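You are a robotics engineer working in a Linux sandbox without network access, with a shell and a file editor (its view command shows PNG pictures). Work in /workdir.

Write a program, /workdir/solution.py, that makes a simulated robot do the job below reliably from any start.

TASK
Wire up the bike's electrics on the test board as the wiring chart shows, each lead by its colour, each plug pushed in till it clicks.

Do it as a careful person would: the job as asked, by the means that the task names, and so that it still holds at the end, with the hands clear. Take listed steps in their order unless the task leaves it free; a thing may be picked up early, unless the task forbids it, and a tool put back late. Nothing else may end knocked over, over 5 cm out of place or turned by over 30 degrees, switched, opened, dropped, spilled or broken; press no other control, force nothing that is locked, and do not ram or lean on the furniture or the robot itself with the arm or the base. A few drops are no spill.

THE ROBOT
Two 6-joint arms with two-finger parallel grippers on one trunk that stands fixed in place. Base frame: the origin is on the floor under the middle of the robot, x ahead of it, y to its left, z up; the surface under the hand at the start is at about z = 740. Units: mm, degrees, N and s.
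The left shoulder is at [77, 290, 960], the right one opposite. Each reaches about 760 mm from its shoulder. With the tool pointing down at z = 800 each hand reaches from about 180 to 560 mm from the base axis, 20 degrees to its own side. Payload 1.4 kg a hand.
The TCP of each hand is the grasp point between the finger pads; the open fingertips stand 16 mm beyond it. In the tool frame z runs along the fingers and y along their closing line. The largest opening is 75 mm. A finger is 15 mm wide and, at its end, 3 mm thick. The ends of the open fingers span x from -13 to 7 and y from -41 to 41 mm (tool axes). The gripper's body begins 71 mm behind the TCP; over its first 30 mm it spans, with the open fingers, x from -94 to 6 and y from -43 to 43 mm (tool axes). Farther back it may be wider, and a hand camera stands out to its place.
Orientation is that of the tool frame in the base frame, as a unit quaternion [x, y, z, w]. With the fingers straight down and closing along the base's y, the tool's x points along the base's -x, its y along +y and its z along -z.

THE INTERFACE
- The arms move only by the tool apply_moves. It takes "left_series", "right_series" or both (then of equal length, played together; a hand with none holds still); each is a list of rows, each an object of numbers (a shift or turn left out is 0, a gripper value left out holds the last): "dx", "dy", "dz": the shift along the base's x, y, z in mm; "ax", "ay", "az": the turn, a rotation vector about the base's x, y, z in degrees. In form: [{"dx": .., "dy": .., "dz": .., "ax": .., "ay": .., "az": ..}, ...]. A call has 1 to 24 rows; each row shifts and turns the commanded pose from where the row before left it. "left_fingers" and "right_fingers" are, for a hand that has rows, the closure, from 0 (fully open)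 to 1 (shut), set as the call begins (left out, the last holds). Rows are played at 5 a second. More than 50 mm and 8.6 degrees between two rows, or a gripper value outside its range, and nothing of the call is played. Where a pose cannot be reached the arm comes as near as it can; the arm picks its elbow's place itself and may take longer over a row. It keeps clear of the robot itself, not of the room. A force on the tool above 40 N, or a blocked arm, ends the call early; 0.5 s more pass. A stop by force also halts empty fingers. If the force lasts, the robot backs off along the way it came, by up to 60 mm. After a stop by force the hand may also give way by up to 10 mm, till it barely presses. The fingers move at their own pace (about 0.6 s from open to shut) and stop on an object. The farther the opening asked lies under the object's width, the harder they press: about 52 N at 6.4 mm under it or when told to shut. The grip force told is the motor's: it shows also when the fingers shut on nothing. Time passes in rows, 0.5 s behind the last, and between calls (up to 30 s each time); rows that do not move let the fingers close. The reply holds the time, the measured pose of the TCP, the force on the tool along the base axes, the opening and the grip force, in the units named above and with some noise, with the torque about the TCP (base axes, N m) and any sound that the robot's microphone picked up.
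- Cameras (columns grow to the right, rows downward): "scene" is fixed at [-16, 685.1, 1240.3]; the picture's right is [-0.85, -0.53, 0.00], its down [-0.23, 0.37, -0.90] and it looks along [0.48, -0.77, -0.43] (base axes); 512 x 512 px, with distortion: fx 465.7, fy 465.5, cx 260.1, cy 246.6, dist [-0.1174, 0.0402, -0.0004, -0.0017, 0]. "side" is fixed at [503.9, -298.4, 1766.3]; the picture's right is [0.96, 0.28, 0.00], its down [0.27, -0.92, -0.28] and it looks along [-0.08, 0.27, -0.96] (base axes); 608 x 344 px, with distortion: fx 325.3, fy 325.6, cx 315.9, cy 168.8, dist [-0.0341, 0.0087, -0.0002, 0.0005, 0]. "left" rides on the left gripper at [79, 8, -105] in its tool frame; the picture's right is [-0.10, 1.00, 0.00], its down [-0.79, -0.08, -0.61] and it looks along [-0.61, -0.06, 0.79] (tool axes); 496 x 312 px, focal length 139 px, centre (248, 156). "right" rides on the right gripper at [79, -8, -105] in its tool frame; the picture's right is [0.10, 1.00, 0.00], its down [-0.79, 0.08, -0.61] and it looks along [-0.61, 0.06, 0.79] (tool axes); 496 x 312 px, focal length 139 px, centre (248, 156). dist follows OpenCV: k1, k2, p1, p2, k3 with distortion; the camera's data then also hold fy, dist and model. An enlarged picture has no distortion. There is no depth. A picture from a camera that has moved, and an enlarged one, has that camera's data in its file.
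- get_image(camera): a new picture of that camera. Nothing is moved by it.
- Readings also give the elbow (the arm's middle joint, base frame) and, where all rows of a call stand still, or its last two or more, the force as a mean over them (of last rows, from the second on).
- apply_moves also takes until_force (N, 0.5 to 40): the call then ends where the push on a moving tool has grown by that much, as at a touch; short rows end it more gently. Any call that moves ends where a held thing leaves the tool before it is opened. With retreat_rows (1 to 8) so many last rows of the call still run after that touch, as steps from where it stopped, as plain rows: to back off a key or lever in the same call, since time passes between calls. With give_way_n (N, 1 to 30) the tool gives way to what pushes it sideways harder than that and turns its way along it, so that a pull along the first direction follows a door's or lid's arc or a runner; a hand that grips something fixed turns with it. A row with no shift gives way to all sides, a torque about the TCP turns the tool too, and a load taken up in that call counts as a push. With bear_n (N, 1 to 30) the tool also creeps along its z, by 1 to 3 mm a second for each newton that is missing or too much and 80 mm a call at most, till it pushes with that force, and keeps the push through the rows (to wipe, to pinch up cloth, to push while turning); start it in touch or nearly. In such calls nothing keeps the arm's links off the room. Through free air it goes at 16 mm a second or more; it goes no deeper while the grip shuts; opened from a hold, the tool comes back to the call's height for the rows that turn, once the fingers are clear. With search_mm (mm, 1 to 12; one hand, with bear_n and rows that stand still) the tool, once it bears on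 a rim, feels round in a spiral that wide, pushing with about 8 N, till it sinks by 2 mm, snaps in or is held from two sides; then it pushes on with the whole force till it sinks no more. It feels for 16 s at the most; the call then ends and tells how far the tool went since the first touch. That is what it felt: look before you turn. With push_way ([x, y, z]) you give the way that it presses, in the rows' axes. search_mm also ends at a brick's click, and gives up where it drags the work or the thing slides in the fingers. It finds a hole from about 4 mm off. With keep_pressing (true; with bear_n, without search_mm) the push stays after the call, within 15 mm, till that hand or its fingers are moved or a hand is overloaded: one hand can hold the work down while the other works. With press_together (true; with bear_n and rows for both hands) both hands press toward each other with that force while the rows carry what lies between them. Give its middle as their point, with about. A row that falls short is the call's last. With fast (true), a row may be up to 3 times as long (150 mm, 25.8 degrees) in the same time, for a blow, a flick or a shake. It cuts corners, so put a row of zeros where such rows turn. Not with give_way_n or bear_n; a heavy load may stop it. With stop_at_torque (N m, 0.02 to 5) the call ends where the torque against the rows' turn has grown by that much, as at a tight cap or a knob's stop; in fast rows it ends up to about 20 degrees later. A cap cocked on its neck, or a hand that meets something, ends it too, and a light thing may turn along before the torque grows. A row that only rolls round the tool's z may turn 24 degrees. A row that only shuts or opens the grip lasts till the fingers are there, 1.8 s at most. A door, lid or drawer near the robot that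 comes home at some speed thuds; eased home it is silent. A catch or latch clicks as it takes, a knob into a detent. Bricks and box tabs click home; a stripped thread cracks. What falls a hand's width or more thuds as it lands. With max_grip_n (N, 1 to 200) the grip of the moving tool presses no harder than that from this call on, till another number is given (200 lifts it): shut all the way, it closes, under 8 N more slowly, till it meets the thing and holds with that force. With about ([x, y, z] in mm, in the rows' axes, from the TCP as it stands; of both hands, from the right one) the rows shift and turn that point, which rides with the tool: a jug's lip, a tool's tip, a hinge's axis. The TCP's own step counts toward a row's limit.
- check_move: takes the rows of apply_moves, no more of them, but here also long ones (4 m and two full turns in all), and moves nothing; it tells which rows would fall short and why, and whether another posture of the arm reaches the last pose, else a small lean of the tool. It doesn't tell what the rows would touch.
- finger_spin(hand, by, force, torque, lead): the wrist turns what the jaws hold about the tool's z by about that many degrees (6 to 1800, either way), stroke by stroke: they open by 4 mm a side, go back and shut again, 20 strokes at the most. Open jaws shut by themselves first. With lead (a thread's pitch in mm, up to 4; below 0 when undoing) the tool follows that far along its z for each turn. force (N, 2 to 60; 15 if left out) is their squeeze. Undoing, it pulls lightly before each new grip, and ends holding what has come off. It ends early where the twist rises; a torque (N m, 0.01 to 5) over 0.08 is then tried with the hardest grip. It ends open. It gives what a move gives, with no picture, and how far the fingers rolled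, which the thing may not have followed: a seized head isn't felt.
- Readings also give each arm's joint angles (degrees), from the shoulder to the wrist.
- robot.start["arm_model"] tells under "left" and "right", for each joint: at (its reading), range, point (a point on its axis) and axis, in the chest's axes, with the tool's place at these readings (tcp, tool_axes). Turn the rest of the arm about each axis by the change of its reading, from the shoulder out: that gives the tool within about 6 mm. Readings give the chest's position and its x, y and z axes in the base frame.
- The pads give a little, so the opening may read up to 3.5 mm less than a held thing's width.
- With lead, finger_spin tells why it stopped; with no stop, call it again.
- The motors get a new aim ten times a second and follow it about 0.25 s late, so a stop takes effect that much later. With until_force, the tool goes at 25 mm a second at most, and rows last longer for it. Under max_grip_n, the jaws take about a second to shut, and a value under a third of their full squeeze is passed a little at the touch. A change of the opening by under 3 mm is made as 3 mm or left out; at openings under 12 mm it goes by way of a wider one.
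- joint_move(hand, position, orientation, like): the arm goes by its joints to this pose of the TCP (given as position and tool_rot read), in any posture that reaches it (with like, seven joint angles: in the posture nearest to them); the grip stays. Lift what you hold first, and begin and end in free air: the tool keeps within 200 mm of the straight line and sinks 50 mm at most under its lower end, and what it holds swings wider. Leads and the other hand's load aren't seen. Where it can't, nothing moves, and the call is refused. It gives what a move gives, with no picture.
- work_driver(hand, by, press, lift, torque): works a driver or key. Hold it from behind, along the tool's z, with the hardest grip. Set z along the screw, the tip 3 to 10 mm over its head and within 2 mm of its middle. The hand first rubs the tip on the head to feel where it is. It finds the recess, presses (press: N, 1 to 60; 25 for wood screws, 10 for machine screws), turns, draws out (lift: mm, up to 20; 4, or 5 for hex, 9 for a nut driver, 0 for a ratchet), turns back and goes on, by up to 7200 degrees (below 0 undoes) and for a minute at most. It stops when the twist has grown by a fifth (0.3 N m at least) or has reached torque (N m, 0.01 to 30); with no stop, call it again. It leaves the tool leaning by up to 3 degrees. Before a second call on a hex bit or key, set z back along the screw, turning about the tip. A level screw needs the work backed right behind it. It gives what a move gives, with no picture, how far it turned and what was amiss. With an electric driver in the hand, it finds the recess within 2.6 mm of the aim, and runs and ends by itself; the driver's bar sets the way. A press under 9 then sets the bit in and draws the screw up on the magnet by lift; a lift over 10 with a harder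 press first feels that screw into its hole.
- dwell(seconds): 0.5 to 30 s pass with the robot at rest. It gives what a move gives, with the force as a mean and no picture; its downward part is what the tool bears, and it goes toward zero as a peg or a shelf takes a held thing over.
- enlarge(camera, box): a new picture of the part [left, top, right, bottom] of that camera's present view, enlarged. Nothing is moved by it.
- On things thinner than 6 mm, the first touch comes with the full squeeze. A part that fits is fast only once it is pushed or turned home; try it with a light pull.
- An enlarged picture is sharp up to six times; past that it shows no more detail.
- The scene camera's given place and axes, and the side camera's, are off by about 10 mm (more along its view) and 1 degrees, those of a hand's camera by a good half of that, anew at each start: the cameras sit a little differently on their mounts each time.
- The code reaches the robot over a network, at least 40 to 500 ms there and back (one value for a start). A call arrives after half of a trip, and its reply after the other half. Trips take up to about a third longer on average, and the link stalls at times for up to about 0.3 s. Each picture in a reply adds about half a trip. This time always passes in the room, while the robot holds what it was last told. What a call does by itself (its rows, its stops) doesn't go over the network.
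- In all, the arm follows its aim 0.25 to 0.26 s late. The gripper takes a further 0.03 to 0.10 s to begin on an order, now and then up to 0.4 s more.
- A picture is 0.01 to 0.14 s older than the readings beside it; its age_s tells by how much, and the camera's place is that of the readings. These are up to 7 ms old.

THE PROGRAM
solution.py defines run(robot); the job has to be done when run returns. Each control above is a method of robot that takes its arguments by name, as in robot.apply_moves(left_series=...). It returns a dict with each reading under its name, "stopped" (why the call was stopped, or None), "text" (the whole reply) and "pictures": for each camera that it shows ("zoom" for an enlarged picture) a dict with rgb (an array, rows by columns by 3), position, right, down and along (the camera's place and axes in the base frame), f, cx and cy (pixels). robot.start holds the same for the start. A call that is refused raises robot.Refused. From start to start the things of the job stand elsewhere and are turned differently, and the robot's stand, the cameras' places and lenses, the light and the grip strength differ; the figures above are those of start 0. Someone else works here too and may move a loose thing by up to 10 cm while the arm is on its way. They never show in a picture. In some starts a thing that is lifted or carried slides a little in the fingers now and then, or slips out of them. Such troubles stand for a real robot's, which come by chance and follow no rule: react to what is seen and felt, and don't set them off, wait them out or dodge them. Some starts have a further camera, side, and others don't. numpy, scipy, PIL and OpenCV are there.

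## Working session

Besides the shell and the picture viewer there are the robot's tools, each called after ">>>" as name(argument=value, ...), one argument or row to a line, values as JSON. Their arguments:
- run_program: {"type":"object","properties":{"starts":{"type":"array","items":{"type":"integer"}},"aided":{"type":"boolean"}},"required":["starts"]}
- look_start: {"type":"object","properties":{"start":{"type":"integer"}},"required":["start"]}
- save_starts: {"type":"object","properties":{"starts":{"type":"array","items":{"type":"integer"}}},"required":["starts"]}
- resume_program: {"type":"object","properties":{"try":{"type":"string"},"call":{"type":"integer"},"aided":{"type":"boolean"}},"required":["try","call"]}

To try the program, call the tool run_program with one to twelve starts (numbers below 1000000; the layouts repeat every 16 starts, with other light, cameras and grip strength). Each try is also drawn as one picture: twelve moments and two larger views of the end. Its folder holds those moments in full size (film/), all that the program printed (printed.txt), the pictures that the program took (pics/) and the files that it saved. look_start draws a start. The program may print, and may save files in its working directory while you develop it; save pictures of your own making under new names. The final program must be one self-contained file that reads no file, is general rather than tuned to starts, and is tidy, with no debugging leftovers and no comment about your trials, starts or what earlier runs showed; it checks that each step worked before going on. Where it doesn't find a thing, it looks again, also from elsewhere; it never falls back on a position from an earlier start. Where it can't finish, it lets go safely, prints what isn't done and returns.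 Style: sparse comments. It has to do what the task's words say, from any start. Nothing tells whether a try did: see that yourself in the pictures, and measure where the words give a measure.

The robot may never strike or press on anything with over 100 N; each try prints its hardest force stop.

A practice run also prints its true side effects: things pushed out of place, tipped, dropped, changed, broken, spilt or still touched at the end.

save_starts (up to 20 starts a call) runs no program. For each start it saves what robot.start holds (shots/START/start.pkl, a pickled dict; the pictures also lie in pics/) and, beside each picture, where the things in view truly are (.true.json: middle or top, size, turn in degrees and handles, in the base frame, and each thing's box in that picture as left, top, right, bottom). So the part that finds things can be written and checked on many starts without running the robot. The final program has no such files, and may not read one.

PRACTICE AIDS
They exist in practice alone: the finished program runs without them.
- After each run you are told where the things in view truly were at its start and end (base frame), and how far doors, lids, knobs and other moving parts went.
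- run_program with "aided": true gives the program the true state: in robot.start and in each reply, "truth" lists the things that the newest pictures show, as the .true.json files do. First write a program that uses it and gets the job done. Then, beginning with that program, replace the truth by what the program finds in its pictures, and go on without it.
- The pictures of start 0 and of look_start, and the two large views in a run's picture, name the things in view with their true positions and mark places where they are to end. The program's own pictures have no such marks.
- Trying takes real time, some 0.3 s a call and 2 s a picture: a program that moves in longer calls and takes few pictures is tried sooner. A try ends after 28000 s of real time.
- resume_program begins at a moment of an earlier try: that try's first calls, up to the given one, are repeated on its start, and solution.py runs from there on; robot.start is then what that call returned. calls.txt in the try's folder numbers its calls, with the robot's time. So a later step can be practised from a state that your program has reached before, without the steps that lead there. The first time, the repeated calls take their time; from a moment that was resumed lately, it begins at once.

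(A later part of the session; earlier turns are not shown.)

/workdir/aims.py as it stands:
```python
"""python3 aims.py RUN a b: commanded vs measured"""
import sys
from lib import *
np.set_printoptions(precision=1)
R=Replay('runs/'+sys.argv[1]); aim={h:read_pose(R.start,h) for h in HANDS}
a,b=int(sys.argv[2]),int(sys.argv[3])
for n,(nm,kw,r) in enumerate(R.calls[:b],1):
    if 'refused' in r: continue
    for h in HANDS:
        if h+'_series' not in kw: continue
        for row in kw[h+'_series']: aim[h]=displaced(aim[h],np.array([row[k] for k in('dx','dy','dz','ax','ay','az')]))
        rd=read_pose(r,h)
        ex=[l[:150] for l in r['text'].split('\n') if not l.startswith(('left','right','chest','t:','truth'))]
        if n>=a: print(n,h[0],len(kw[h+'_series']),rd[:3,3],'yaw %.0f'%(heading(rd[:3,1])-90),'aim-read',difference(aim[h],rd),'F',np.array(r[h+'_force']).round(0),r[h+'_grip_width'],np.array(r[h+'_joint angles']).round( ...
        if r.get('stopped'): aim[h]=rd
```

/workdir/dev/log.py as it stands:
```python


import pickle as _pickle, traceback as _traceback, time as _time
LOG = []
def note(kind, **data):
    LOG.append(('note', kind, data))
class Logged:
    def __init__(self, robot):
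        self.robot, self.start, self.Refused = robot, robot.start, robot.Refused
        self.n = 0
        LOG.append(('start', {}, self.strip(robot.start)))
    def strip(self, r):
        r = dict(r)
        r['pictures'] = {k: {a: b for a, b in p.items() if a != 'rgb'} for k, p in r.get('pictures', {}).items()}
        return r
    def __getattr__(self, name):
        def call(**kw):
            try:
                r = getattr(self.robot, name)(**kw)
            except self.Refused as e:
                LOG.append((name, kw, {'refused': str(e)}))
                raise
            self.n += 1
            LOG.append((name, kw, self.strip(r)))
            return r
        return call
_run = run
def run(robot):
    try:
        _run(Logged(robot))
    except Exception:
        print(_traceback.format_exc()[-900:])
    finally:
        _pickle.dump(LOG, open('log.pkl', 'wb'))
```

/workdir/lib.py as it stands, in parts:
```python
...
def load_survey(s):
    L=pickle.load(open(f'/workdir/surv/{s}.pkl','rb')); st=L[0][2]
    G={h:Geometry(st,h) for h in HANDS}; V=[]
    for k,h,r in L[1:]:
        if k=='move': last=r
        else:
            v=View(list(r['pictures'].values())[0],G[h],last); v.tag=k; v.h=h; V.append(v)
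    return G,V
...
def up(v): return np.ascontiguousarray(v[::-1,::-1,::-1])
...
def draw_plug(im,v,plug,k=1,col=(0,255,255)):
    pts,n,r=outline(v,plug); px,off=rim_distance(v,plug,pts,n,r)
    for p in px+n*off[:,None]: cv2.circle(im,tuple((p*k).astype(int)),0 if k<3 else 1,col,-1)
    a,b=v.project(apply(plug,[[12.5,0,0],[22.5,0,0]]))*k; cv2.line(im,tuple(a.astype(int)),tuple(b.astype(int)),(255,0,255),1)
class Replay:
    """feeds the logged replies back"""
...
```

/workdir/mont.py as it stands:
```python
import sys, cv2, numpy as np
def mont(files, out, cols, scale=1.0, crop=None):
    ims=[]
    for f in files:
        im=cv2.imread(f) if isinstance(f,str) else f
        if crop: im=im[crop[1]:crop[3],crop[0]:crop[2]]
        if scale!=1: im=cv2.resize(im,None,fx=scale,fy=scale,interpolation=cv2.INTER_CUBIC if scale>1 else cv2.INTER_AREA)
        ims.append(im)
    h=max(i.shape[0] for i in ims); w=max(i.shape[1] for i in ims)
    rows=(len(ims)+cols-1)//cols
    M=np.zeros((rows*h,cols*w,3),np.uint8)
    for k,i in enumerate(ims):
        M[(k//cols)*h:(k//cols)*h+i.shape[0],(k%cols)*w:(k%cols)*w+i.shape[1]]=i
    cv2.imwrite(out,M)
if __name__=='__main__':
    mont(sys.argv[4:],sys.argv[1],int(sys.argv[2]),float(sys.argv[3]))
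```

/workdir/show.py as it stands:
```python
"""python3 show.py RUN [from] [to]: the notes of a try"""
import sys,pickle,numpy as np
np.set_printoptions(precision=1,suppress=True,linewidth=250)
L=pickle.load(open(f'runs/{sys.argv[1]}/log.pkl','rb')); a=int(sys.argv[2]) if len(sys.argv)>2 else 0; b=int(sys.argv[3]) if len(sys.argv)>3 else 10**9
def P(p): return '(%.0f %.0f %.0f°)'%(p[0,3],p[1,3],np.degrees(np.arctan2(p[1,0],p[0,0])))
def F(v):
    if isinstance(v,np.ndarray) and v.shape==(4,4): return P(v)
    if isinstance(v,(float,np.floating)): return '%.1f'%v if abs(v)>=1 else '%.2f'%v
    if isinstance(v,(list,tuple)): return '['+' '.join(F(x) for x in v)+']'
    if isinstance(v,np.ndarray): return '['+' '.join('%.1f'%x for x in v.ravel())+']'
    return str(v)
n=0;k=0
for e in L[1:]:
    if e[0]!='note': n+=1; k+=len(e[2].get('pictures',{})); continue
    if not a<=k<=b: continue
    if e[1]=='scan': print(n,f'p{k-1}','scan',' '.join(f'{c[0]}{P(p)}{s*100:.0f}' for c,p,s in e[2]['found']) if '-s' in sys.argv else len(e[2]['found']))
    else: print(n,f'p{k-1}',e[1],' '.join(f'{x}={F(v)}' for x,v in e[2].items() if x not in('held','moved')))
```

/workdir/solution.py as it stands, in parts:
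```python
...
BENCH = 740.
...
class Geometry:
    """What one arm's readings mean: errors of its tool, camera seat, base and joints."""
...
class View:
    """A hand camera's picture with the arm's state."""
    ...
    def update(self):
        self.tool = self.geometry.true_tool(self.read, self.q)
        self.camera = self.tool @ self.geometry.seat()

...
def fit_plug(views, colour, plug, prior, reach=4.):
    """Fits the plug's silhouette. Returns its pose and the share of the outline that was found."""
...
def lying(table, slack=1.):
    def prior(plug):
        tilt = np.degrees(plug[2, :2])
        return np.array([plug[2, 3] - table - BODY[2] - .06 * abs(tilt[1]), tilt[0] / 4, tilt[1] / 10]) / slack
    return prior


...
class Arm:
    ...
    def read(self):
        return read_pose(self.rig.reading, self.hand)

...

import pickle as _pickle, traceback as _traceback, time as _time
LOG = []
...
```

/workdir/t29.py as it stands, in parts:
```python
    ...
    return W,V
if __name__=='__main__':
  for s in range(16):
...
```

```bash
cd /workdir && cat > grab.py <<'EOF'
"""replays a try with its own solution.py and keeps the locals at each note"""
import sys,pickle,copy,types
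import lib, numpy as np
def grab(run,kinds,names):
    src=open(f'runs/{run}/solution.py').read(); src=src[:src.index('import pickle as _pickle')]
    R=lib.Replay('runs/'+run); out=[]
    def snap(v):
        if type(v).__name__=='View':
            w=lib.View.__new__(lib.View); w.__dict__.update(v.__dict__); w.shades=None
            g=lib.Geometry.__new__(lib.Geometry); g.__dict__.update(v.geometry.__dict__); g.chain=None; w.geometry=g
            return w
        if isinstance(v,tuple): return tuple(v)
        return copy.copy(v)
    def note(kind,**data):
        if kind in kinds:
            L=sys._getframe(1).f_locals
            d={k:snap(L[k]) for k in names if k in L}; d.update(kind=kind,run=run,call=R.n,pic=R.k-1,truth=next((c[2]['truth'] for c in R.calls[:R.n][::-1] if c[2].get('pictures') and 'truth' in c[2]),None),data={k:snap(v) for k,v in data.items()})
            me=L.get('self')
            if me is not None and hasattr(me,'world'): d['board']=me.world.board.copy()
            out.append(d)
    ns={'note':note}; exec(src,ns)
    try: ns['run'](R)
    except lib.Replay.End: print(run,'ended at',R.n,'of',len(R.calls))
    return out
if __name__=='__main__':
    out=[]
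    for run in sys.argv[2:]: out+=grab(run,('touch','close','sight','scan'),('view','above','plug','toe','colour','grasp','attempt','held','socket'))
    pickle.dump(out,open(sys.argv[1],'wb')); print(len(out))
EOF
time python3 grab.py surv/g16.pkl 016_start1 016_start2 016_start4 016_start6 && cat > t30.py <<'EOF'
from lib import *
G=pickle.load(open('surv/g16.pkl','rb')); ims=[]; prev=None; N=0
for g in G:
    if g['kind']=='close': prev=g['data']['plug']
    if g['kind']!='touch': continue
    d=g['data']; N+=1
    if d['share']<.65 and abs(d['toe'])<4 and g['attempt']==0:
        v=g['view']; im=v.rgb.copy(); seen,share=fit_plug([v],g['colour'],prev,lying(BENCH,3.),5.)
        draw_plug(im,v,prev,col=(255,255,0)); draw_plug(im,v,seen); im=up(im)[40:270,130:370].copy()
        cv2.putText(im,f"{g['run'][-1]}:{g['pic']} {share:.2f} {d['share']:.2f} t{d['toe']:.1f} p{d['pitch']:.0f}",(2,14),0,.5,(0,255,255),1); ims.append(im)
print(N,len(ims)); mont(ims[:21],'v/a.png',7,.9)
o=np.array([g['data']['off'] for g in G if g['kind']=='touch' and g['attempt']==0 and g['data']['share']>.65 and abs(g['data']['toe'])<4]); print(len(o),o.mean(0),o.std(0))
EOF
python3 t30.py
```

```text
Stopped: stopped in row 11 (right hand): the arm was blocked (forearm on something outside); the commanded pose is now the measured one
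Not done: purple, white
Not done: red, orange, green, blue, purple, white
Stopped: stopped in row 19 (right hand): the force on the tool passed its limit at 40 N (the readings are from after the stop); the commanded pose is now the measured one
Not done: red, orange, yellow, green, blue, purple
Not done: orange, yellow, green, blue, purple, white
473
148 25
39 [0.56 0.53 0.47] [4.25 3.29 1.22]
real	1m41.777s
user	2m28.334s
sys	0m3.852s
```

View /workdir/v/a.png

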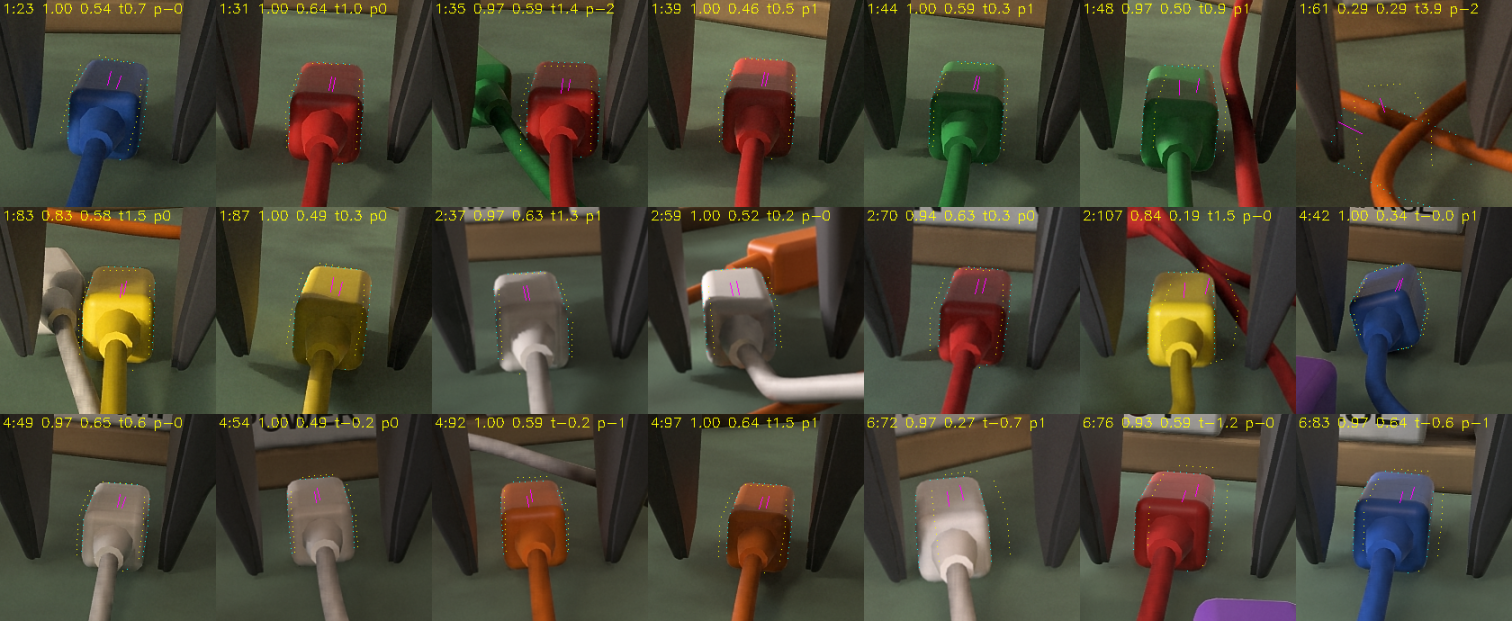

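```bash
cd /workdir && python3 aims.py 016_start1 40 56 | cut -c1-130; python3 aims.py 016_start4 36 56 | cut -c1-130;  python3 show.py 016_start1 44 53 | cut -c1-190; python3 aims.py 016_start1 252 256 | cut -c1-130; python3 show.py 016_start4 | grep -B4 -A0 "passed its limit" | cut -c1-190;  python3 aims.py 016_start4 417 421 -q| cut -c1-160
```

```text
41 r 8 [ 430.6 -390.   797.9] yaw -19 aim-read [-0.4  1.6 -1.9 -0.2  0.4 -0.3] F [ 0. -0.  1.] 25.2  
43 r 3 [ 433.2 -391.8  771.1] yaw -19 aim-read [ 0.3  0.3 -1.9 -0.1 -0.1  0.3] F [ 0. -0.  2.] 25.2  
44 r 2 [ 433.6 -391.9  767.8] yaw -18 aim-read [ 0.2  0.7 -0.5 -0.1 -0.1  0.4] F [-1.  0.  2.] 25.2  
45 r 2 [ 433.7 -391.2  768. ] yaw -18 aim-read [-0.   0.4  0.7 -0.2 -0.2  0.5] F [ 1.  0. -1.] 25.2  
46 r 2 [ 433.6 -391.7  767.9] yaw -18 aim-read [-0.1  0.6  2.  -0.1 -0.3  0.4] F [ 1. -0. -1.] 25.2  
47 r 8 [ 434.8 -392.3  751.9] yaw -18 aim-read [-1.1  1.3 -4.5  0.   0.1  0.1] F [-2.  0.  6.] 25.2  
49 r 4 [ 435.9 -392.8  752.1] yaw -18 aim-read [-2.2  1.8 -4.7  0.3  0.5  0.2] F [-1.  0.  4.] 12.2  
50 r 3 [ 427.9 -390.4  778.2] yaw -18 aim-read [-2.1  0.5  3.6 -0.1 -0.2  0.1] F [ 2. -2. -2.] 12.2  
51 r 3 [ 440.8 -386.   802.4] yaw -2 aim-read [ 2.8 -1.4  5.4 -0.1 -0.5  0.5] F [ 2.  0. -2.] 12.2  
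52 r 4 [ 470.  -389.1  781.4] yaw -2 aim-read [ 4.2  1.6  2.  -0.2 -0.5  0.2] F [-2.  0.  1.] 12.2  
53 r 2 [ 477.6 -387.6  783.1] yaw -1 aim-read [ 2.7  1.8  2.3 -0.2 -0.4  0.1] F [-1.  0. -0.] 12.2  
55 r 3 [ 489.9 -386.9  783.1] yaw -1 aim-read [ 2.3  0.6  0.4 -0.2  0.2 -0.2] F [-3.  0.  1.] 12.2  
56 r 2 [ 493.  -386.6  783.2] yaw -2 aim-read [ 2.4  1.   0.7 -0.2 -0.2  0. ] F [-3.  1. -0.] 12.2  
36 l 9 [377.7  66.2 955.5] yaw -1 aim-read [-2.9 -1.7 -1.1 -0.   0.6  0. ] F [-7.  6. -3.] 74.9  
38 l 9 [ 287.9  338.9 1003.6] yaw -1 aim-read [-1.4  0.4 -0.3 -0.4 -0.  -0.1] F [ 3. -0.  2.] 74.9  
39 r 4 [ 371.3 -448.4  955.1] yaw -0 aim-read [ 1.7 -3.3 -0.8  0.1  0.4 -0.1] F [-4.  1. -2.] 74.9  
41 r 7 [ 394.3 -433.5  807.9] yaw 16 aim-read [-3.6  1.4 -4.3  0.4  0.4 -0. ] F [1. 0. 0.] 25.0  
43 r 3 [ 392.9 -435.8  779.3] yaw 15 aim-read [-0.6 -0.2 -2.6  0.4  0.4 -0.1] F [-1.  1.  1.] 25.0  
44 r 2 [ 390.8 -435.   774.7] yaw 15 aim-read [ 0.8 -1.1 -0.6  0.2  0.1 -0.2] F [-1.  1.  1.] 25.0  
45 r 2 [ 392.8 -436.1  776.4] yaw 15 aim-read [ 0.3 -1.  -0.2  0.1 -0.1 -0.1] F [-1.  2.  0.] 25.0  
46 r 8 [ 393.5 -437.3  758.7] yaw 15 aim-read [-0.9  0.2 -6.1 -0.2  0.2 -0.1] F [-3.  1.  6.] 25.2  
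48 r 4 [ 396.1 -438.4  758.7] yaw 15 aim-read [-3.5  1.3 -6.1  0.3  0.9 -0.1] F [-1. -0.  4.] 12.0  
49 r 3 [ 386.2 -442.2  787. ] yaw 15 aim-read [ 0.   1.1  1.4  0.  -0.3  0. ] F [ 4. -1. -4.] 12.0  
50 r 2 [ 392.9 -444.6  814.1] yaw -0 aim-read [ 0.1  1.8  1.5 -0.  -0.3 -0.1] F [ 4. -3. -2.] 12.0  
51 r 4 [ 421.2 -443.3  790.8] yaw -0 aim-read [ 2.2  0.9  0.3  0.  -0.4 -0.1] F [-2.  0.  1.] 12.0  
52 r 2 [ 427.3 -441.9  791.4] yaw -0 aim-read [ 0.3  0.4 -0.1 -0.  -0.2  0.1] F [ 0. -1.  1.] 12.0  
54 r 3 [ 441.2 -442.4  791.3] yaw 0 aim-read [ 0.3  2.  -0.3  0.1  0.3 -0. ] F [-3.  0.  0.] 12.0  
55 r 2 [ 442.1 -440.2  790.9] yaw 0 aim-read [ 0.8  1.8 -0.1  0.3  0.2 -0.1] F [-2.  1. -0.] 12.0  
56 r 2 [ 446.5 -439.5  792.7] yaw 0 aim-read [ 0.4  1.  -1.8  0.5  0.2 -0.2] F [-2.  2.  0.] 12.0  
213 p43 close colour=green plug=(437 -104 11°) share=0.97
219 p44 touch colour=green toe=0.34 pitch=0.78 rise=0.15 share=0.59 off=[2.8 -0.1 0.3] plug=(437 -104 12°) grasp=[35.0 False -8.0 0.00 25.0]
220 p44 shut opening=11.9
225 p45 sight socket=11 holes=[10] shift=[-0.1 0.3 -0.1]
234 p45 try socket=11 aim=[0 0 0] trace=[[-8.9 0.0 0.7] [-2.1 0.1 3.9] [-1.0 0.7 -0.5] [1.7 0.0 1.4] [8.0 0.9 0.8] [11.1 -1.0 -0.5]] clicked=True stopped=None
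238 p46 scan 7
238 p46 seat colour=green hand=right plug=(423 -57 38°) socket=13
240 p47 close colour=green plug=(426 -55 36°) share=0.92
246 p48 touch colour=green toe=0.86 pitch=0.70 rise=0.43 share=0.50 off=[3.0 -1.1 0.8] plug=(425 -56 36°) grasp=[35.0 False -8.0 0.00 25.0]
251 p49 touch colour=green toe=0.84 pitch=0.81 rise=0.78 share=0.51 off=[2.0 -0.1 0.8] plug=(425 -56 36°) grasp=[35.0 False -8.0 0.00 25.0]
252 p49 shut opening=11.9
257 p50 sight socket=13 holes=[] shift=[0.0 0.0 0.0]
266 p50 try socket=13 aim=[0 0 0] trace=[[-6.7 0.6 1.5] [-5.4 -0.4 -1.4] [-2.7 -0.1 -0.0] [2.0 0.5 -0.0] [9.2 0.2 0.3] [12.2 -3.0 -0.8]] clicked=True stopped=None
271 p51 scan 6
271 p51 seat colour=orange hand=left plug=(453 246 -14°) socket=3
273 p52 close colour=orange plug=(456 245 -13°) share=1.0
252 r 4 [408.2 -65.  753.5] yaw 35 aim-read [ 1.1  0.5  1.1 -0.8  0.6 -0.1] F [-2. -2.  2.] 11.9  
253 r 3 [402.3 -70.3 777.2] yaw 35 aim-read [-2.5 -0.9  6.  -0.8  0.8 -0. ] F [ 2.  3. -2.] 11.9  
254 r 19 [ 441.5 -454.2  804.2] yaw -0 aim-read [ 3.9 -4.8  4.8 -1.1  0.6 -0.6] F [-2.  0.  1.] 11.9  heard: pop, pop
255 r 4 [ 472.6 -457.5  778.7] yaw -1 aim-read [ 3.1 -1.6  5.8 -0.7  0.3 -0.3] F [-3.  1.  0.] 11.9  
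256 r 2 [ 477.5 -457.7  782.8] yaw -1 aim-read [ 3.3 -3.1  7.6 -0.8  0.5 -0.3] F [-6.  1.  1.] 11.9  
410 p83 trouble colour=green text=row 1 steps farther than a row can; nothing moved
415 p84 scan 10
415 p84 shift colour=green hand=right plug=(465 -350 6°) spot=(418 -401 1°) grasp=[35.0 False -8.0 5.5 22.0]
417 p85 close colour=green plug=(464 -351 -1°) share=0.72
420 p85 trouble colour=green text=stopped in row 2 (right hand): the force on the tool passed its limit at 44 N (the readings are from after the stop); the commanded pose is now the measured
418 r 4 [ 495.5 -302.9  822.5] yaw 11 aim-read [-43.6 -53.2 -44.3   9.3   5.4 -13.9] F [-13.  -1.  20.] 21.4 [  2.  23.   0. 125. -10.  91. -14.] 
419 r 4 [ 491.9 -315.3  814.1] yaw 4 aim-read [-83.5 -94.  -80.3   3.2  16.  -19.2] F [-19.   7.  32.] 20.4 [ -6.  24.   0. 129. -18.  78.  -3.] 
420 r 3 [ 495.2 -309.1  822.9] yaw 5 aim-read [-126.8 -141.  -125.    -5.7   25.6  -27.2] F [-0.  1.  4.] 21.4 [ -6.  23.   0. 129. -18.  76.  -2.] stops so far
421 r 8 [ 367.2 -231.9  943.9] yaw -0 aim-read [ 6.9  6.7 10.   1.6 -1.5 -0.4] F [-3. -1. -1.] 74.6 [12. 19.  0. 90. 70. 92. 12.] stops so far: 1, the hardest a
```

```bash
cd /workdir && wc -l src/*.py && cat mk.sh && cat src/10_base.py
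```

```text
  234 src/10_base.py
  207 src/20_board.py
  253 src/30_plug.py
  122 src/40_arm.py
   89 src/50_survey.py
  161 src/60_hand.py
  228 src/70_job.py
 1294 total
#!/bin/bash
cat src/*.py "$@" dev/log.py > solution.py
python3 -c "import ast;ast.parse(open('solution.py').read())"
"""Wires the test board: reads the chart, then plugs each lead into the two sockets of its colour."""
import collections
import copy
import itertools

import cv2
import numpy as np
from scipy import ndimage
from scipy.optimize import least_squares
from scipy.signal import find_peaks
from scipy.spatial.transform import Rotation

HANDS = ('left', 'right')
SIDE = {'left': 1, 'right': -1}
UP = np.array([0., 0., 1.])
WIDTH, HEIGHT = 496, 312
FOCAL = 138.8
BENCH = 740.

# The board: sockets along its front, from the lamp's end.
SOCKETS = np.array([0, 90.3, 157.8, 200.75, 243.75, 305, 348, 413.25, 456.25, 518.9, 561.9, 624.4, 667.4, 742.3])
SOCKET_HEIGHT = 38.
HOLE_RADIUS = 3.25
# The fingertip corner that the hand camera sees outermost: x, y beyond the pad, z (tool frame).
TIP = np.array([6.5, 3.2, 14.7])
TOE = np.array([5.6, 0., 15.6])


class Trouble(Exception):
    """A step did not work out."""


def unit(v):
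    return v / np.linalg.norm(v, axis=-1, keepdims=True)


def rot(vector):
    return Rotation.from_rotvec(vector).as_matrix()


def rot_log(matrix):
    return Rotation.from_matrix(matrix).as_rotvec()


def turn(axis, degrees):
    return rot(np.eye(3)['xyz'.index(axis)] * np.radians(degrees))


def wrap(degrees):
    return (degrees + 180) % 360 - 180


def heading(v):
    return np.degrees(np.arctan2(v[1], v[0]))


def way(degrees):
    return np.array([np.cos(np.radians(degrees)), np.sin(np.radians(degrees)), 0.])


def pose(position, axes):
    out = np.zeros(np.shape(axes)[:-2] + (4, 4))
    out[..., :3, :3], out[..., :3, 3], out[..., 3, 3] = axes, position, 1
    return out


def nudge(six):
    return pose(six[:3], rot(np.radians(six[3:6])))


def difference(a, b):
    return np.r_[a[:3, 3] - b[:3, 3], np.degrees(rot_log(a[:3, :3] @ b[:3, :3].T))]


def displaced(frame, step):
    return pose(frame[:3, 3] + step[:3], rot(np.radians(step[3:])) @ frame[:3, :3])


def shifted(frame, shift):
    return pose(frame[:3, 3] + shift, frame[:3, :3])


def distance(a, b):
    return np.linalg.norm(a[:2, 3] - b[:2, 3])


def inverse(frame):
    return np.linalg.inv(frame)


def apply(frame, points):
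    return np.asarray(points, float) @ frame[:3, :3].T + frame[:3, 3]


def tool(position, yaw, tilt, lean=0.):
    """Tool pose with the fingers tilted from straight down toward the heading yaw, and leaned to its left."""
    return pose(position, turn('z', yaw) @ turn('x', lean) @ turn('y', -tilt) @ np.diag([-1., 1., -1.]))


def sample(image, points):
    flat = np.asarray(points, np.float32).reshape(-1, 2) - np.float32(.5)
    count = len(flat)
    grid = np.zeros(((count // 512 + 1) * 512, 2), np.float32)
    grid[:count] = flat
    out = cv2.remap(image, grid.reshape(-1, 512, 2), None, cv2.INTER_LINEAR, borderMode=cv2.BORDER_REPLICATE)
    return out.reshape((-1,) + image.shape[2:])[:count].reshape(np.shape(points)[:-1] + image.shape[2:])


def inside(points, margin=0):
    return ((points > margin) & (points < [WIDTH - margin, HEIGHT - margin])).all(-1)


class Chain:
    """Kinematics of one arm."""
    JOINTS = [0, 1, 3, 4, 5, 6]

    def __init__(self, start, hand):
        model, origin = start['arm_model'][hand], np.array(start['chest position'])
        self.at = np.radians(model['at'])[self.JOINTS]
        self.range = np.radians(model['range'])[self.JOINTS]
        self.point = np.array(model['point'])[self.JOINTS] + origin
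        self.axis = unit(np.array(model['axis'])[self.JOINTS])
        self.cross = np.array([np.cross(np.eye(3), a) for a in self.axis])
        self.home = pose(model['tcp'] + origin, Rotation.from_matrix(np.transpose(model['tool_axes'])).as_matrix())

    def links(self, q):
        angle = (np.asarray(q) - self.at)[..., None, None]
        axes = np.eye(3) + np.sin(angle) * self.cross + (1 - np.cos(angle)) * (self.cross @ self.cross)
        frames = pose(self.point - (axes @ self.point[..., None])[..., 0], axes)
        for j in range(1, 6):
            frames[..., j, :, :] = frames[..., j - 1, :, :] @ frames[..., j, :, :]
        return frames

    def forward(self, q):
        return self.links(q)[..., 5, :, :] @ self.home

    def joints(self, q):
        frames = self.links(q)
        return (np.einsum('jab,jb->ja', frames[:, :3, :3], self.point) + frames[:, :3, 3],
                np.einsum('jab,jb->ja', frames[:, :3, :3], self.axis), frames[5] @ self.home)

    def solve(self, target, q=None):
        """Joint angles for a pose, and by how much they miss it."""
        q = np.radians([20., 25, 100, 50, 90, 0]) if q is None else q
        weight = np.array([1, 1, 1, 200, 200, 200.])
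        for _ in range(40):
            points, axes, now = self.joints(q)
            error = np.r_[target[:3, 3] - now[:3, 3], rot_log(target[:3, :3] @ now[:3, :3].T)] * weight
            if np.linalg.norm(error) < .05:
                break
            jac = np.r_[np.cross(axes, now[:3, 3] - points).T, axes.T] * weight[:, None]
            step = jac.T @ np.linalg.solve(jac @ jac.T + 100 * np.eye(6), error)
            q = np.clip(q + step * min(1, .4 / np.abs(step).max()), *self.range.T)
        return q, np.linalg.norm(error)


class Geometry:
    """What one arm's readings mean: errors of its tool, camera seat, base and joints."""
    TOOL, SEAT, BASE, JOINTS = slice(0, 6), slice(6, 12), slice(12, 15), slice(15, 33)
    SPREAD = np.array([5, 4, 5, .3, .3, .3] + [7, 7, 9, .6, .6, .6] + [3, 3, 4] + [1, 1, 1, 2.5, 2.5, 2.5] + [.3] * 12)

    def __init__(self, start, hand):
        self.hand, self.chain = hand, Chain(start, hand)
        self.errors = np.zeros(len(self.SPREAD))
        picture = start['pictures'][hand]
        self.mount = inverse(read_pose(start, hand)) @ camera_pose(picture)
        self.white = np.percentile(np.reshape(picture['rgb'], (-1, 3)), 95, axis=0)

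    def joint_errors(self, q, errors):
        offset, sine, cosine = errors[self.JOINTS].reshape(3, 6)
        return np.radians(offset + sine * np.sin(2 * q) + cosine * np.cos(2 * q))

    def true_tool(self, read, q, errors=None):
        e = self.errors if errors is None else errors
        moved = self.chain.forward(q + self.joint_errors(q, e)) @ inverse(self.chain.forward(q))
        return pose(e[self.BASE], np.eye(3)) @ moved @ read @ nudge(e[self.TOOL])

    def reading_at(self, target):
        flange = pose(-self.errors[self.BASE], np.eye(3)) @ target @ inverse(nudge(self.errors[self.TOOL]))
        true, _ = self.chain.solve(flange)
        q = true - self.joint_errors(true - self.joint_errors(true, self.errors), self.errors)
        return self.chain.forward(q) @ inverse(self.chain.forward(true)) @ flange

    def seat(self, errors=None):
        e = (self.errors if errors is None else errors)[self.SEAT]
        return pose(self.mount[:3, 3] + e[:3], rot(np.radians(e[3:])) @ self.mount[:3, :3])


class View:
    """A hand camera's picture with the arm's state."""

    def __init__(self, picture, geometry, reading):
        hand = geometry.hand
        self.geometry, self.rgb = geometry, np.asarray(picture['rgb'])
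        self.f, self.centre = picture['f'], np.array([picture['cx'], picture['cy']])
        self.q = np.radians(reading[hand + '_joint angles'])[Chain.JOINTS]
        self.opening = reading[hand + '_grip_width']
        self.read = camera_pose(picture) @ inverse(geometry.mount)
        self.holes, self.tips, self.shades = {}, None, None
        self.update()

    def update(self):
        self.tool = self.geometry.true_tool(self.read, self.q)
        self.camera = self.tool @ self.geometry.seat()

    def project(self, points):
        local = (np.asarray(points) - self.camera[:3, 3]) @ self.camera[:3, :3]
        return local[..., :2] / np.maximum(local[..., 2:], 1.) * self.f + self.centre

    def scale(self, point):
        return self.f / max((point - self.camera[:3, 3]) @ self.camera[:3, 2], 1.)

    def flat(self, pixels):
        return (np.asarray(pixels, float) - self.centre) / self.f

    def rays(self, pixels):
        xy = self.flat(pixels)
        return np.concatenate([xy, np.ones_like(xy[..., :1])], -1) @ self.camera[:3, :3].T

    def on_level(self, pixels, z):
        rays = self.rays(pixels)
        return self.camera[:3, 3] + rays * (z - self.camera[2, 3]) / np.minimum(rays[..., 2:], -1e-3)

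    def grey(self):
        return cv2.cvtColor(self.rgb, cv2.COLOR_RGB2GRAY).astype(np.float32)


def read_pose(reading, hand):
    return pose(reading[hand + '_position'], Rotation.from_quat(reading[hand + '_tool_rot']).as_matrix())


def camera_pose(picture):
    axes = np.c_[picture['right'], picture['down'], picture['along']]
    return pose(picture['position'], Rotation.from_matrix(axes).as_matrix())
```

```bash
cd /workdir && cat src/40_arm.py src/50_survey.py
```

```text
class Arm:
    """One arm, moved in terms of where its tool truly is."""
    STIFFNESS = np.array([80, 80, 80, 15, 10, 10.])

    def __init__(self, rig, hand):
        self.rig, self.hand, self.side = rig, hand, SIDE[hand]
        self.geometry = Geometry(rig.reading, hand)
        self.chain = self.geometry.chain
        self.aim = self.read

    @property
    def read(self):
        return read_pose(self.rig.reading, self.hand)

    @property
    def q(self):
        return np.radians(self.rig.reading[self.hand + '_joint angles'])[Chain.JOINTS]

    @property
    def tool(self):
        return self.geometry.true_tool(self.read, self.q)

    @property
    def opening(self):
        return self.rig.reading[self.hand + '_grip_width']

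    def reaches(self, target):
        q, miss = self.chain.solve(self.geometry.reading_at(target))
        return miss < 1 and min((q - self.chain.range[:, 0]).min(), (self.chain.range[:, 1] - q).min()) > .1

    def look(self, box):
        picture = self.rig.robot.enlarge(camera=self.hand, box=[int(b) for b in box])['pictures']['zoom']
        return View(picture, self.geometry, self.rig.reading)

    def look_at(self, points, margin):
        """An enlarged picture that holds the points with a margin in millimetres."""
        local = apply(inverse(self.tool @ self.geometry.seat()), np.reshape(points, (-1, 3)))
        depth = np.maximum(local[:, 2:], 20)
        pixels = local[:, :2] / depth * FOCAL + [WIDTH / 2, HEIGHT / 2]
        low, high = (pixels - margin * FOCAL / depth).min(0), (pixels + margin * FOCAL / depth).max(0)
        size = np.array([WIDTH, HEIGHT]) * np.clip(((high - low) / [WIDTH, HEIGHT]).max(), .17, 1)
        corner = np.clip((low + high - size) / 2, 0, [WIDTH, HEIGHT] - size)
        return self.look(np.r_[corner, corner + size].round())

    def move(self, *targets, **options):
        self.rig.play({self: [self.geometry.reading_at(t) for t in targets]}, **options)

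    def travel(self, target, **options):
        """Goes there over plugs and cords."""
        ends = [self.tool, target] if distance(self.tool, target) > 30 else []
        self.move(*[shifted(end, UP * (BENCH + 80 - end[2, 3])) for end in ends if end[2, 3] < BENCH + 80], target, **options)

    def glide(self, target, **options):
        """A short step that keeps what has been learnt about sag and friction."""
        self.rig.play({self: [displaced(self.aim, difference(self.geometry.reading_at(target), self.read))]}, **options)

    def settle(self, target, within=1., tries=3):
        for _ in range(tries):
            gap = difference(target, self.tool)
            if np.linalg.norm(gap[:3]) < within and np.linalg.norm(gap[3:]) < 1.5 * within:
                break
            self.glide(target)

    def grip(self, opening):
        self.rig.play({self: []}, still=4, opening=opening)

    def push(self, start, point, direction, forces, advances):
        """Presses a point of the tool straight along a direction, in spite of the soft wrist. Tells if it clicked."""
        path = []
        for force, advance in zip(forces, advances):
            base = shifted(start, advance * direction)
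            q, _ = self.chain.solve(base, self.q)
            points, axes, now = self.chain.joints(q)
            torque = np.cross(axes, apply(now, point) - points) @ direction * force / 1000
            path.append(self.chain.forward(q + torque / self.STIFFNESS) @ inverse(now) @ base)
        steps = [difference(b, a) for a, b in zip([self.aim] + path, path)]
        reading = self.rig.send({self: steps + [np.zeros(6)] * 2})
        return any(word in str(reading.get('heard')) for word in ('snap', 'click'))


class Rig:
    """The robot's two arms and its latest reading."""

    def __init__(self, robot):
        self.robot, self.reading = robot, robot.start
        self.arms = [Arm(self, hand) for hand in HANDS]

    def send(self, steps, **options):
        series = {arm.hand + '_series': [dict(zip(('dx', 'dy', 'dz', 'ax', 'ay', 'az'), map(float, row))) for row in rows]
                  for arm, rows in steps.items()}
        try:
            self.reading = self.robot.apply_moves(**series, **options)
        except self.robot.Refused as refusal:
            raise Trouble(str(refusal))
        for arm, rows in steps.items():
            for row in rows:
                arm.aim = displaced(arm.aim, row)
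            if self.reading['stopped']:
                arm.aim = arm.read
        return self.reading

    def play(self, paths, pace=40., still=1, opening=None):
        """Leads the arms through the poses, given as readings."""
        steps, options = {}, {}
        for arm, path in paths.items():
            steps[arm] = []
            for start, end in zip([arm.aim] + path, path):
                gap = difference(end, start)
                count = int(max(np.linalg.norm(gap[:3]) / pace, np.linalg.norm(gap[3:]) / 8)) + 1
                steps[arm] += [gap / count] * count
            if opening is not None:
                options[arm.hand + '_fingers'] = 1 - opening / 75
        total = max(len(rows) for rows in steps.values()) + still
        steps = {arm: rows + [np.zeros(6)] * (total - len(rows)) for arm, rows in steps.items()}
        for first in range(0, total, 24):
            if self.send({arm: rows[first:first + 24] for arm, rows in steps.items()}, **options)['stopped']:
                raise Trouble(self.reading['stopped'])

    def mirrored(self, x, y, z, tilt):
        self.play({arm: [arm.geometry.reading_at(tool([x, arm.side * y, z], 0, tilt))] for arm in self.arms}, opening=75)


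FINGER_BOX = [149, 70, 347, 194]


class Station:
    """The robot at the board: what it knows of both, and the turn-taking of its arms."""

    def __init__(self, robot):
        self.rig = Rig(robot)
        self.arms = self.rig.arms
        self.world = World([arm.geometry for arm in self.arms])
        self.parked = set()

    def park(self, arm):
        if arm not in self.parked:
            end = self.world.sockets()[0 if arm.side > 0 else -1]
            arm.travel(tool([280, arm.side * np.clip(arm.side * end[1] - 20, 340, 400), 1000], 0, 10))
            self.parked.add(arm)

    def use(self, arm):
        for other in self.arms:
            if other is not arm:
                self.park(other)
        self.parked.discard(arm)

    def find_board(self):
        rows = {}
        for x, y, z, tilt in ((380, 170, 940, 45), (360, 130, 920, 40), (350, 200, 980, 45), (400, 150, 900, 50), (330, 140, 960, 35)):
            self.rig.mirrored(x, y, z, tilt)
            for arm in self.arms:
                if arm not in rows:
                    views = [arm.look([u, 30, u + 198, 154]) for u in (20, 149, 278)]
                    if match_row(views):
                        rows[arm] = views
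            if len(rows) == 2:
                break
        else:
            raise Trouble('the row of sockets was not found')
        self.world.views += [view for views in rows.values() for view in views]
        self.world.fit()
        for arm, views in rows.items():
            beside = np.concatenate([self.world.sockets() + side * way(self.world.facing + 90) for side in (-9, 9)])
            arm.geometry.white = np.median(np.concatenate(
                [sample(view.rgb, view.project(beside))[inside(view.project(beside), 5)] for view in views]), 0)

    def calibrate(self, arm, views):
        """Sights the sockets from several postures; the brightest of these pictures together show the fingertips."""
        self.use(arm)
        for x, y, z, yaw, tilt in ((350, 60, 900, 25, 25), (380, -20, 830, 0, 40), (370, 150, 815, -25, 35), (370, 300, 830, 20, 40)):
            arm.move(tool([x, arm.side * y, z], arm.side * yaw, tilt))
            views.append(arm.look(FINGER_BOX))
            self.world.sight(views[-1])
            self.world.fit()
        for y in (100, 200, 0, None):
            fingers = copy.copy(views[-1])
            fingers.rgb, fingers.holes = np.max([view.rgb for view in views], 0), {}
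            fingers.tips = find_tips(fingers)
            if fingers.tips is not None:
                break
            if y is None:
                raise Trouble(f'the {arm.hand} fingertips were not found')
            arm.move(tool([370, arm.side * y, 980], 0, 60))
            views.append(arm.look(FINGER_BOX))
        self.world.views.append(fingers)
        self.world.fit(30, 6)

    def survey(self):
        """Finds the board, calibrates the arms and returns the chart."""
        self.rig.mirrored(370, 170, 1000, 78)
        fingers = [arm.look(FINGER_BOX) for arm in self.arms]
        charts = [arm.look([124 - 24 * arm.side, 20, 372 - 24 * arm.side, 176]) for arm in self.arms]
        self.find_board()
        for arm, view in zip(self.arms, fingers):
            self.calibrate(arm, [view])
        for view in charts:
            view.update()
        readings = {read_chart(view, self.world) for view in charts} - {None}
        for (x, y, z, tilt), arm in itertools.product(((390, 130, 1030, 80), (360, 200, 1060, 84), (400, 90, 980, 76)), self.arms):
            if len(readings) == 1:
                break
            self.use(arm)
            centre = self.world.frame() @ pose([200, 0, 320], np.eye(3))
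            place = np.array([x, arm.side * y, z])
            arm.travel(tool(place, np.clip(heading(centre[:3, 3] - place), -15, 15), tilt))
            readings = {read_chart(arm.look_at(centre[:3, 3], 200), self.world)} - {None}
        if len(readings) != 1:
            raise Trouble('the chart could not be read')
        return readings.pop()
```

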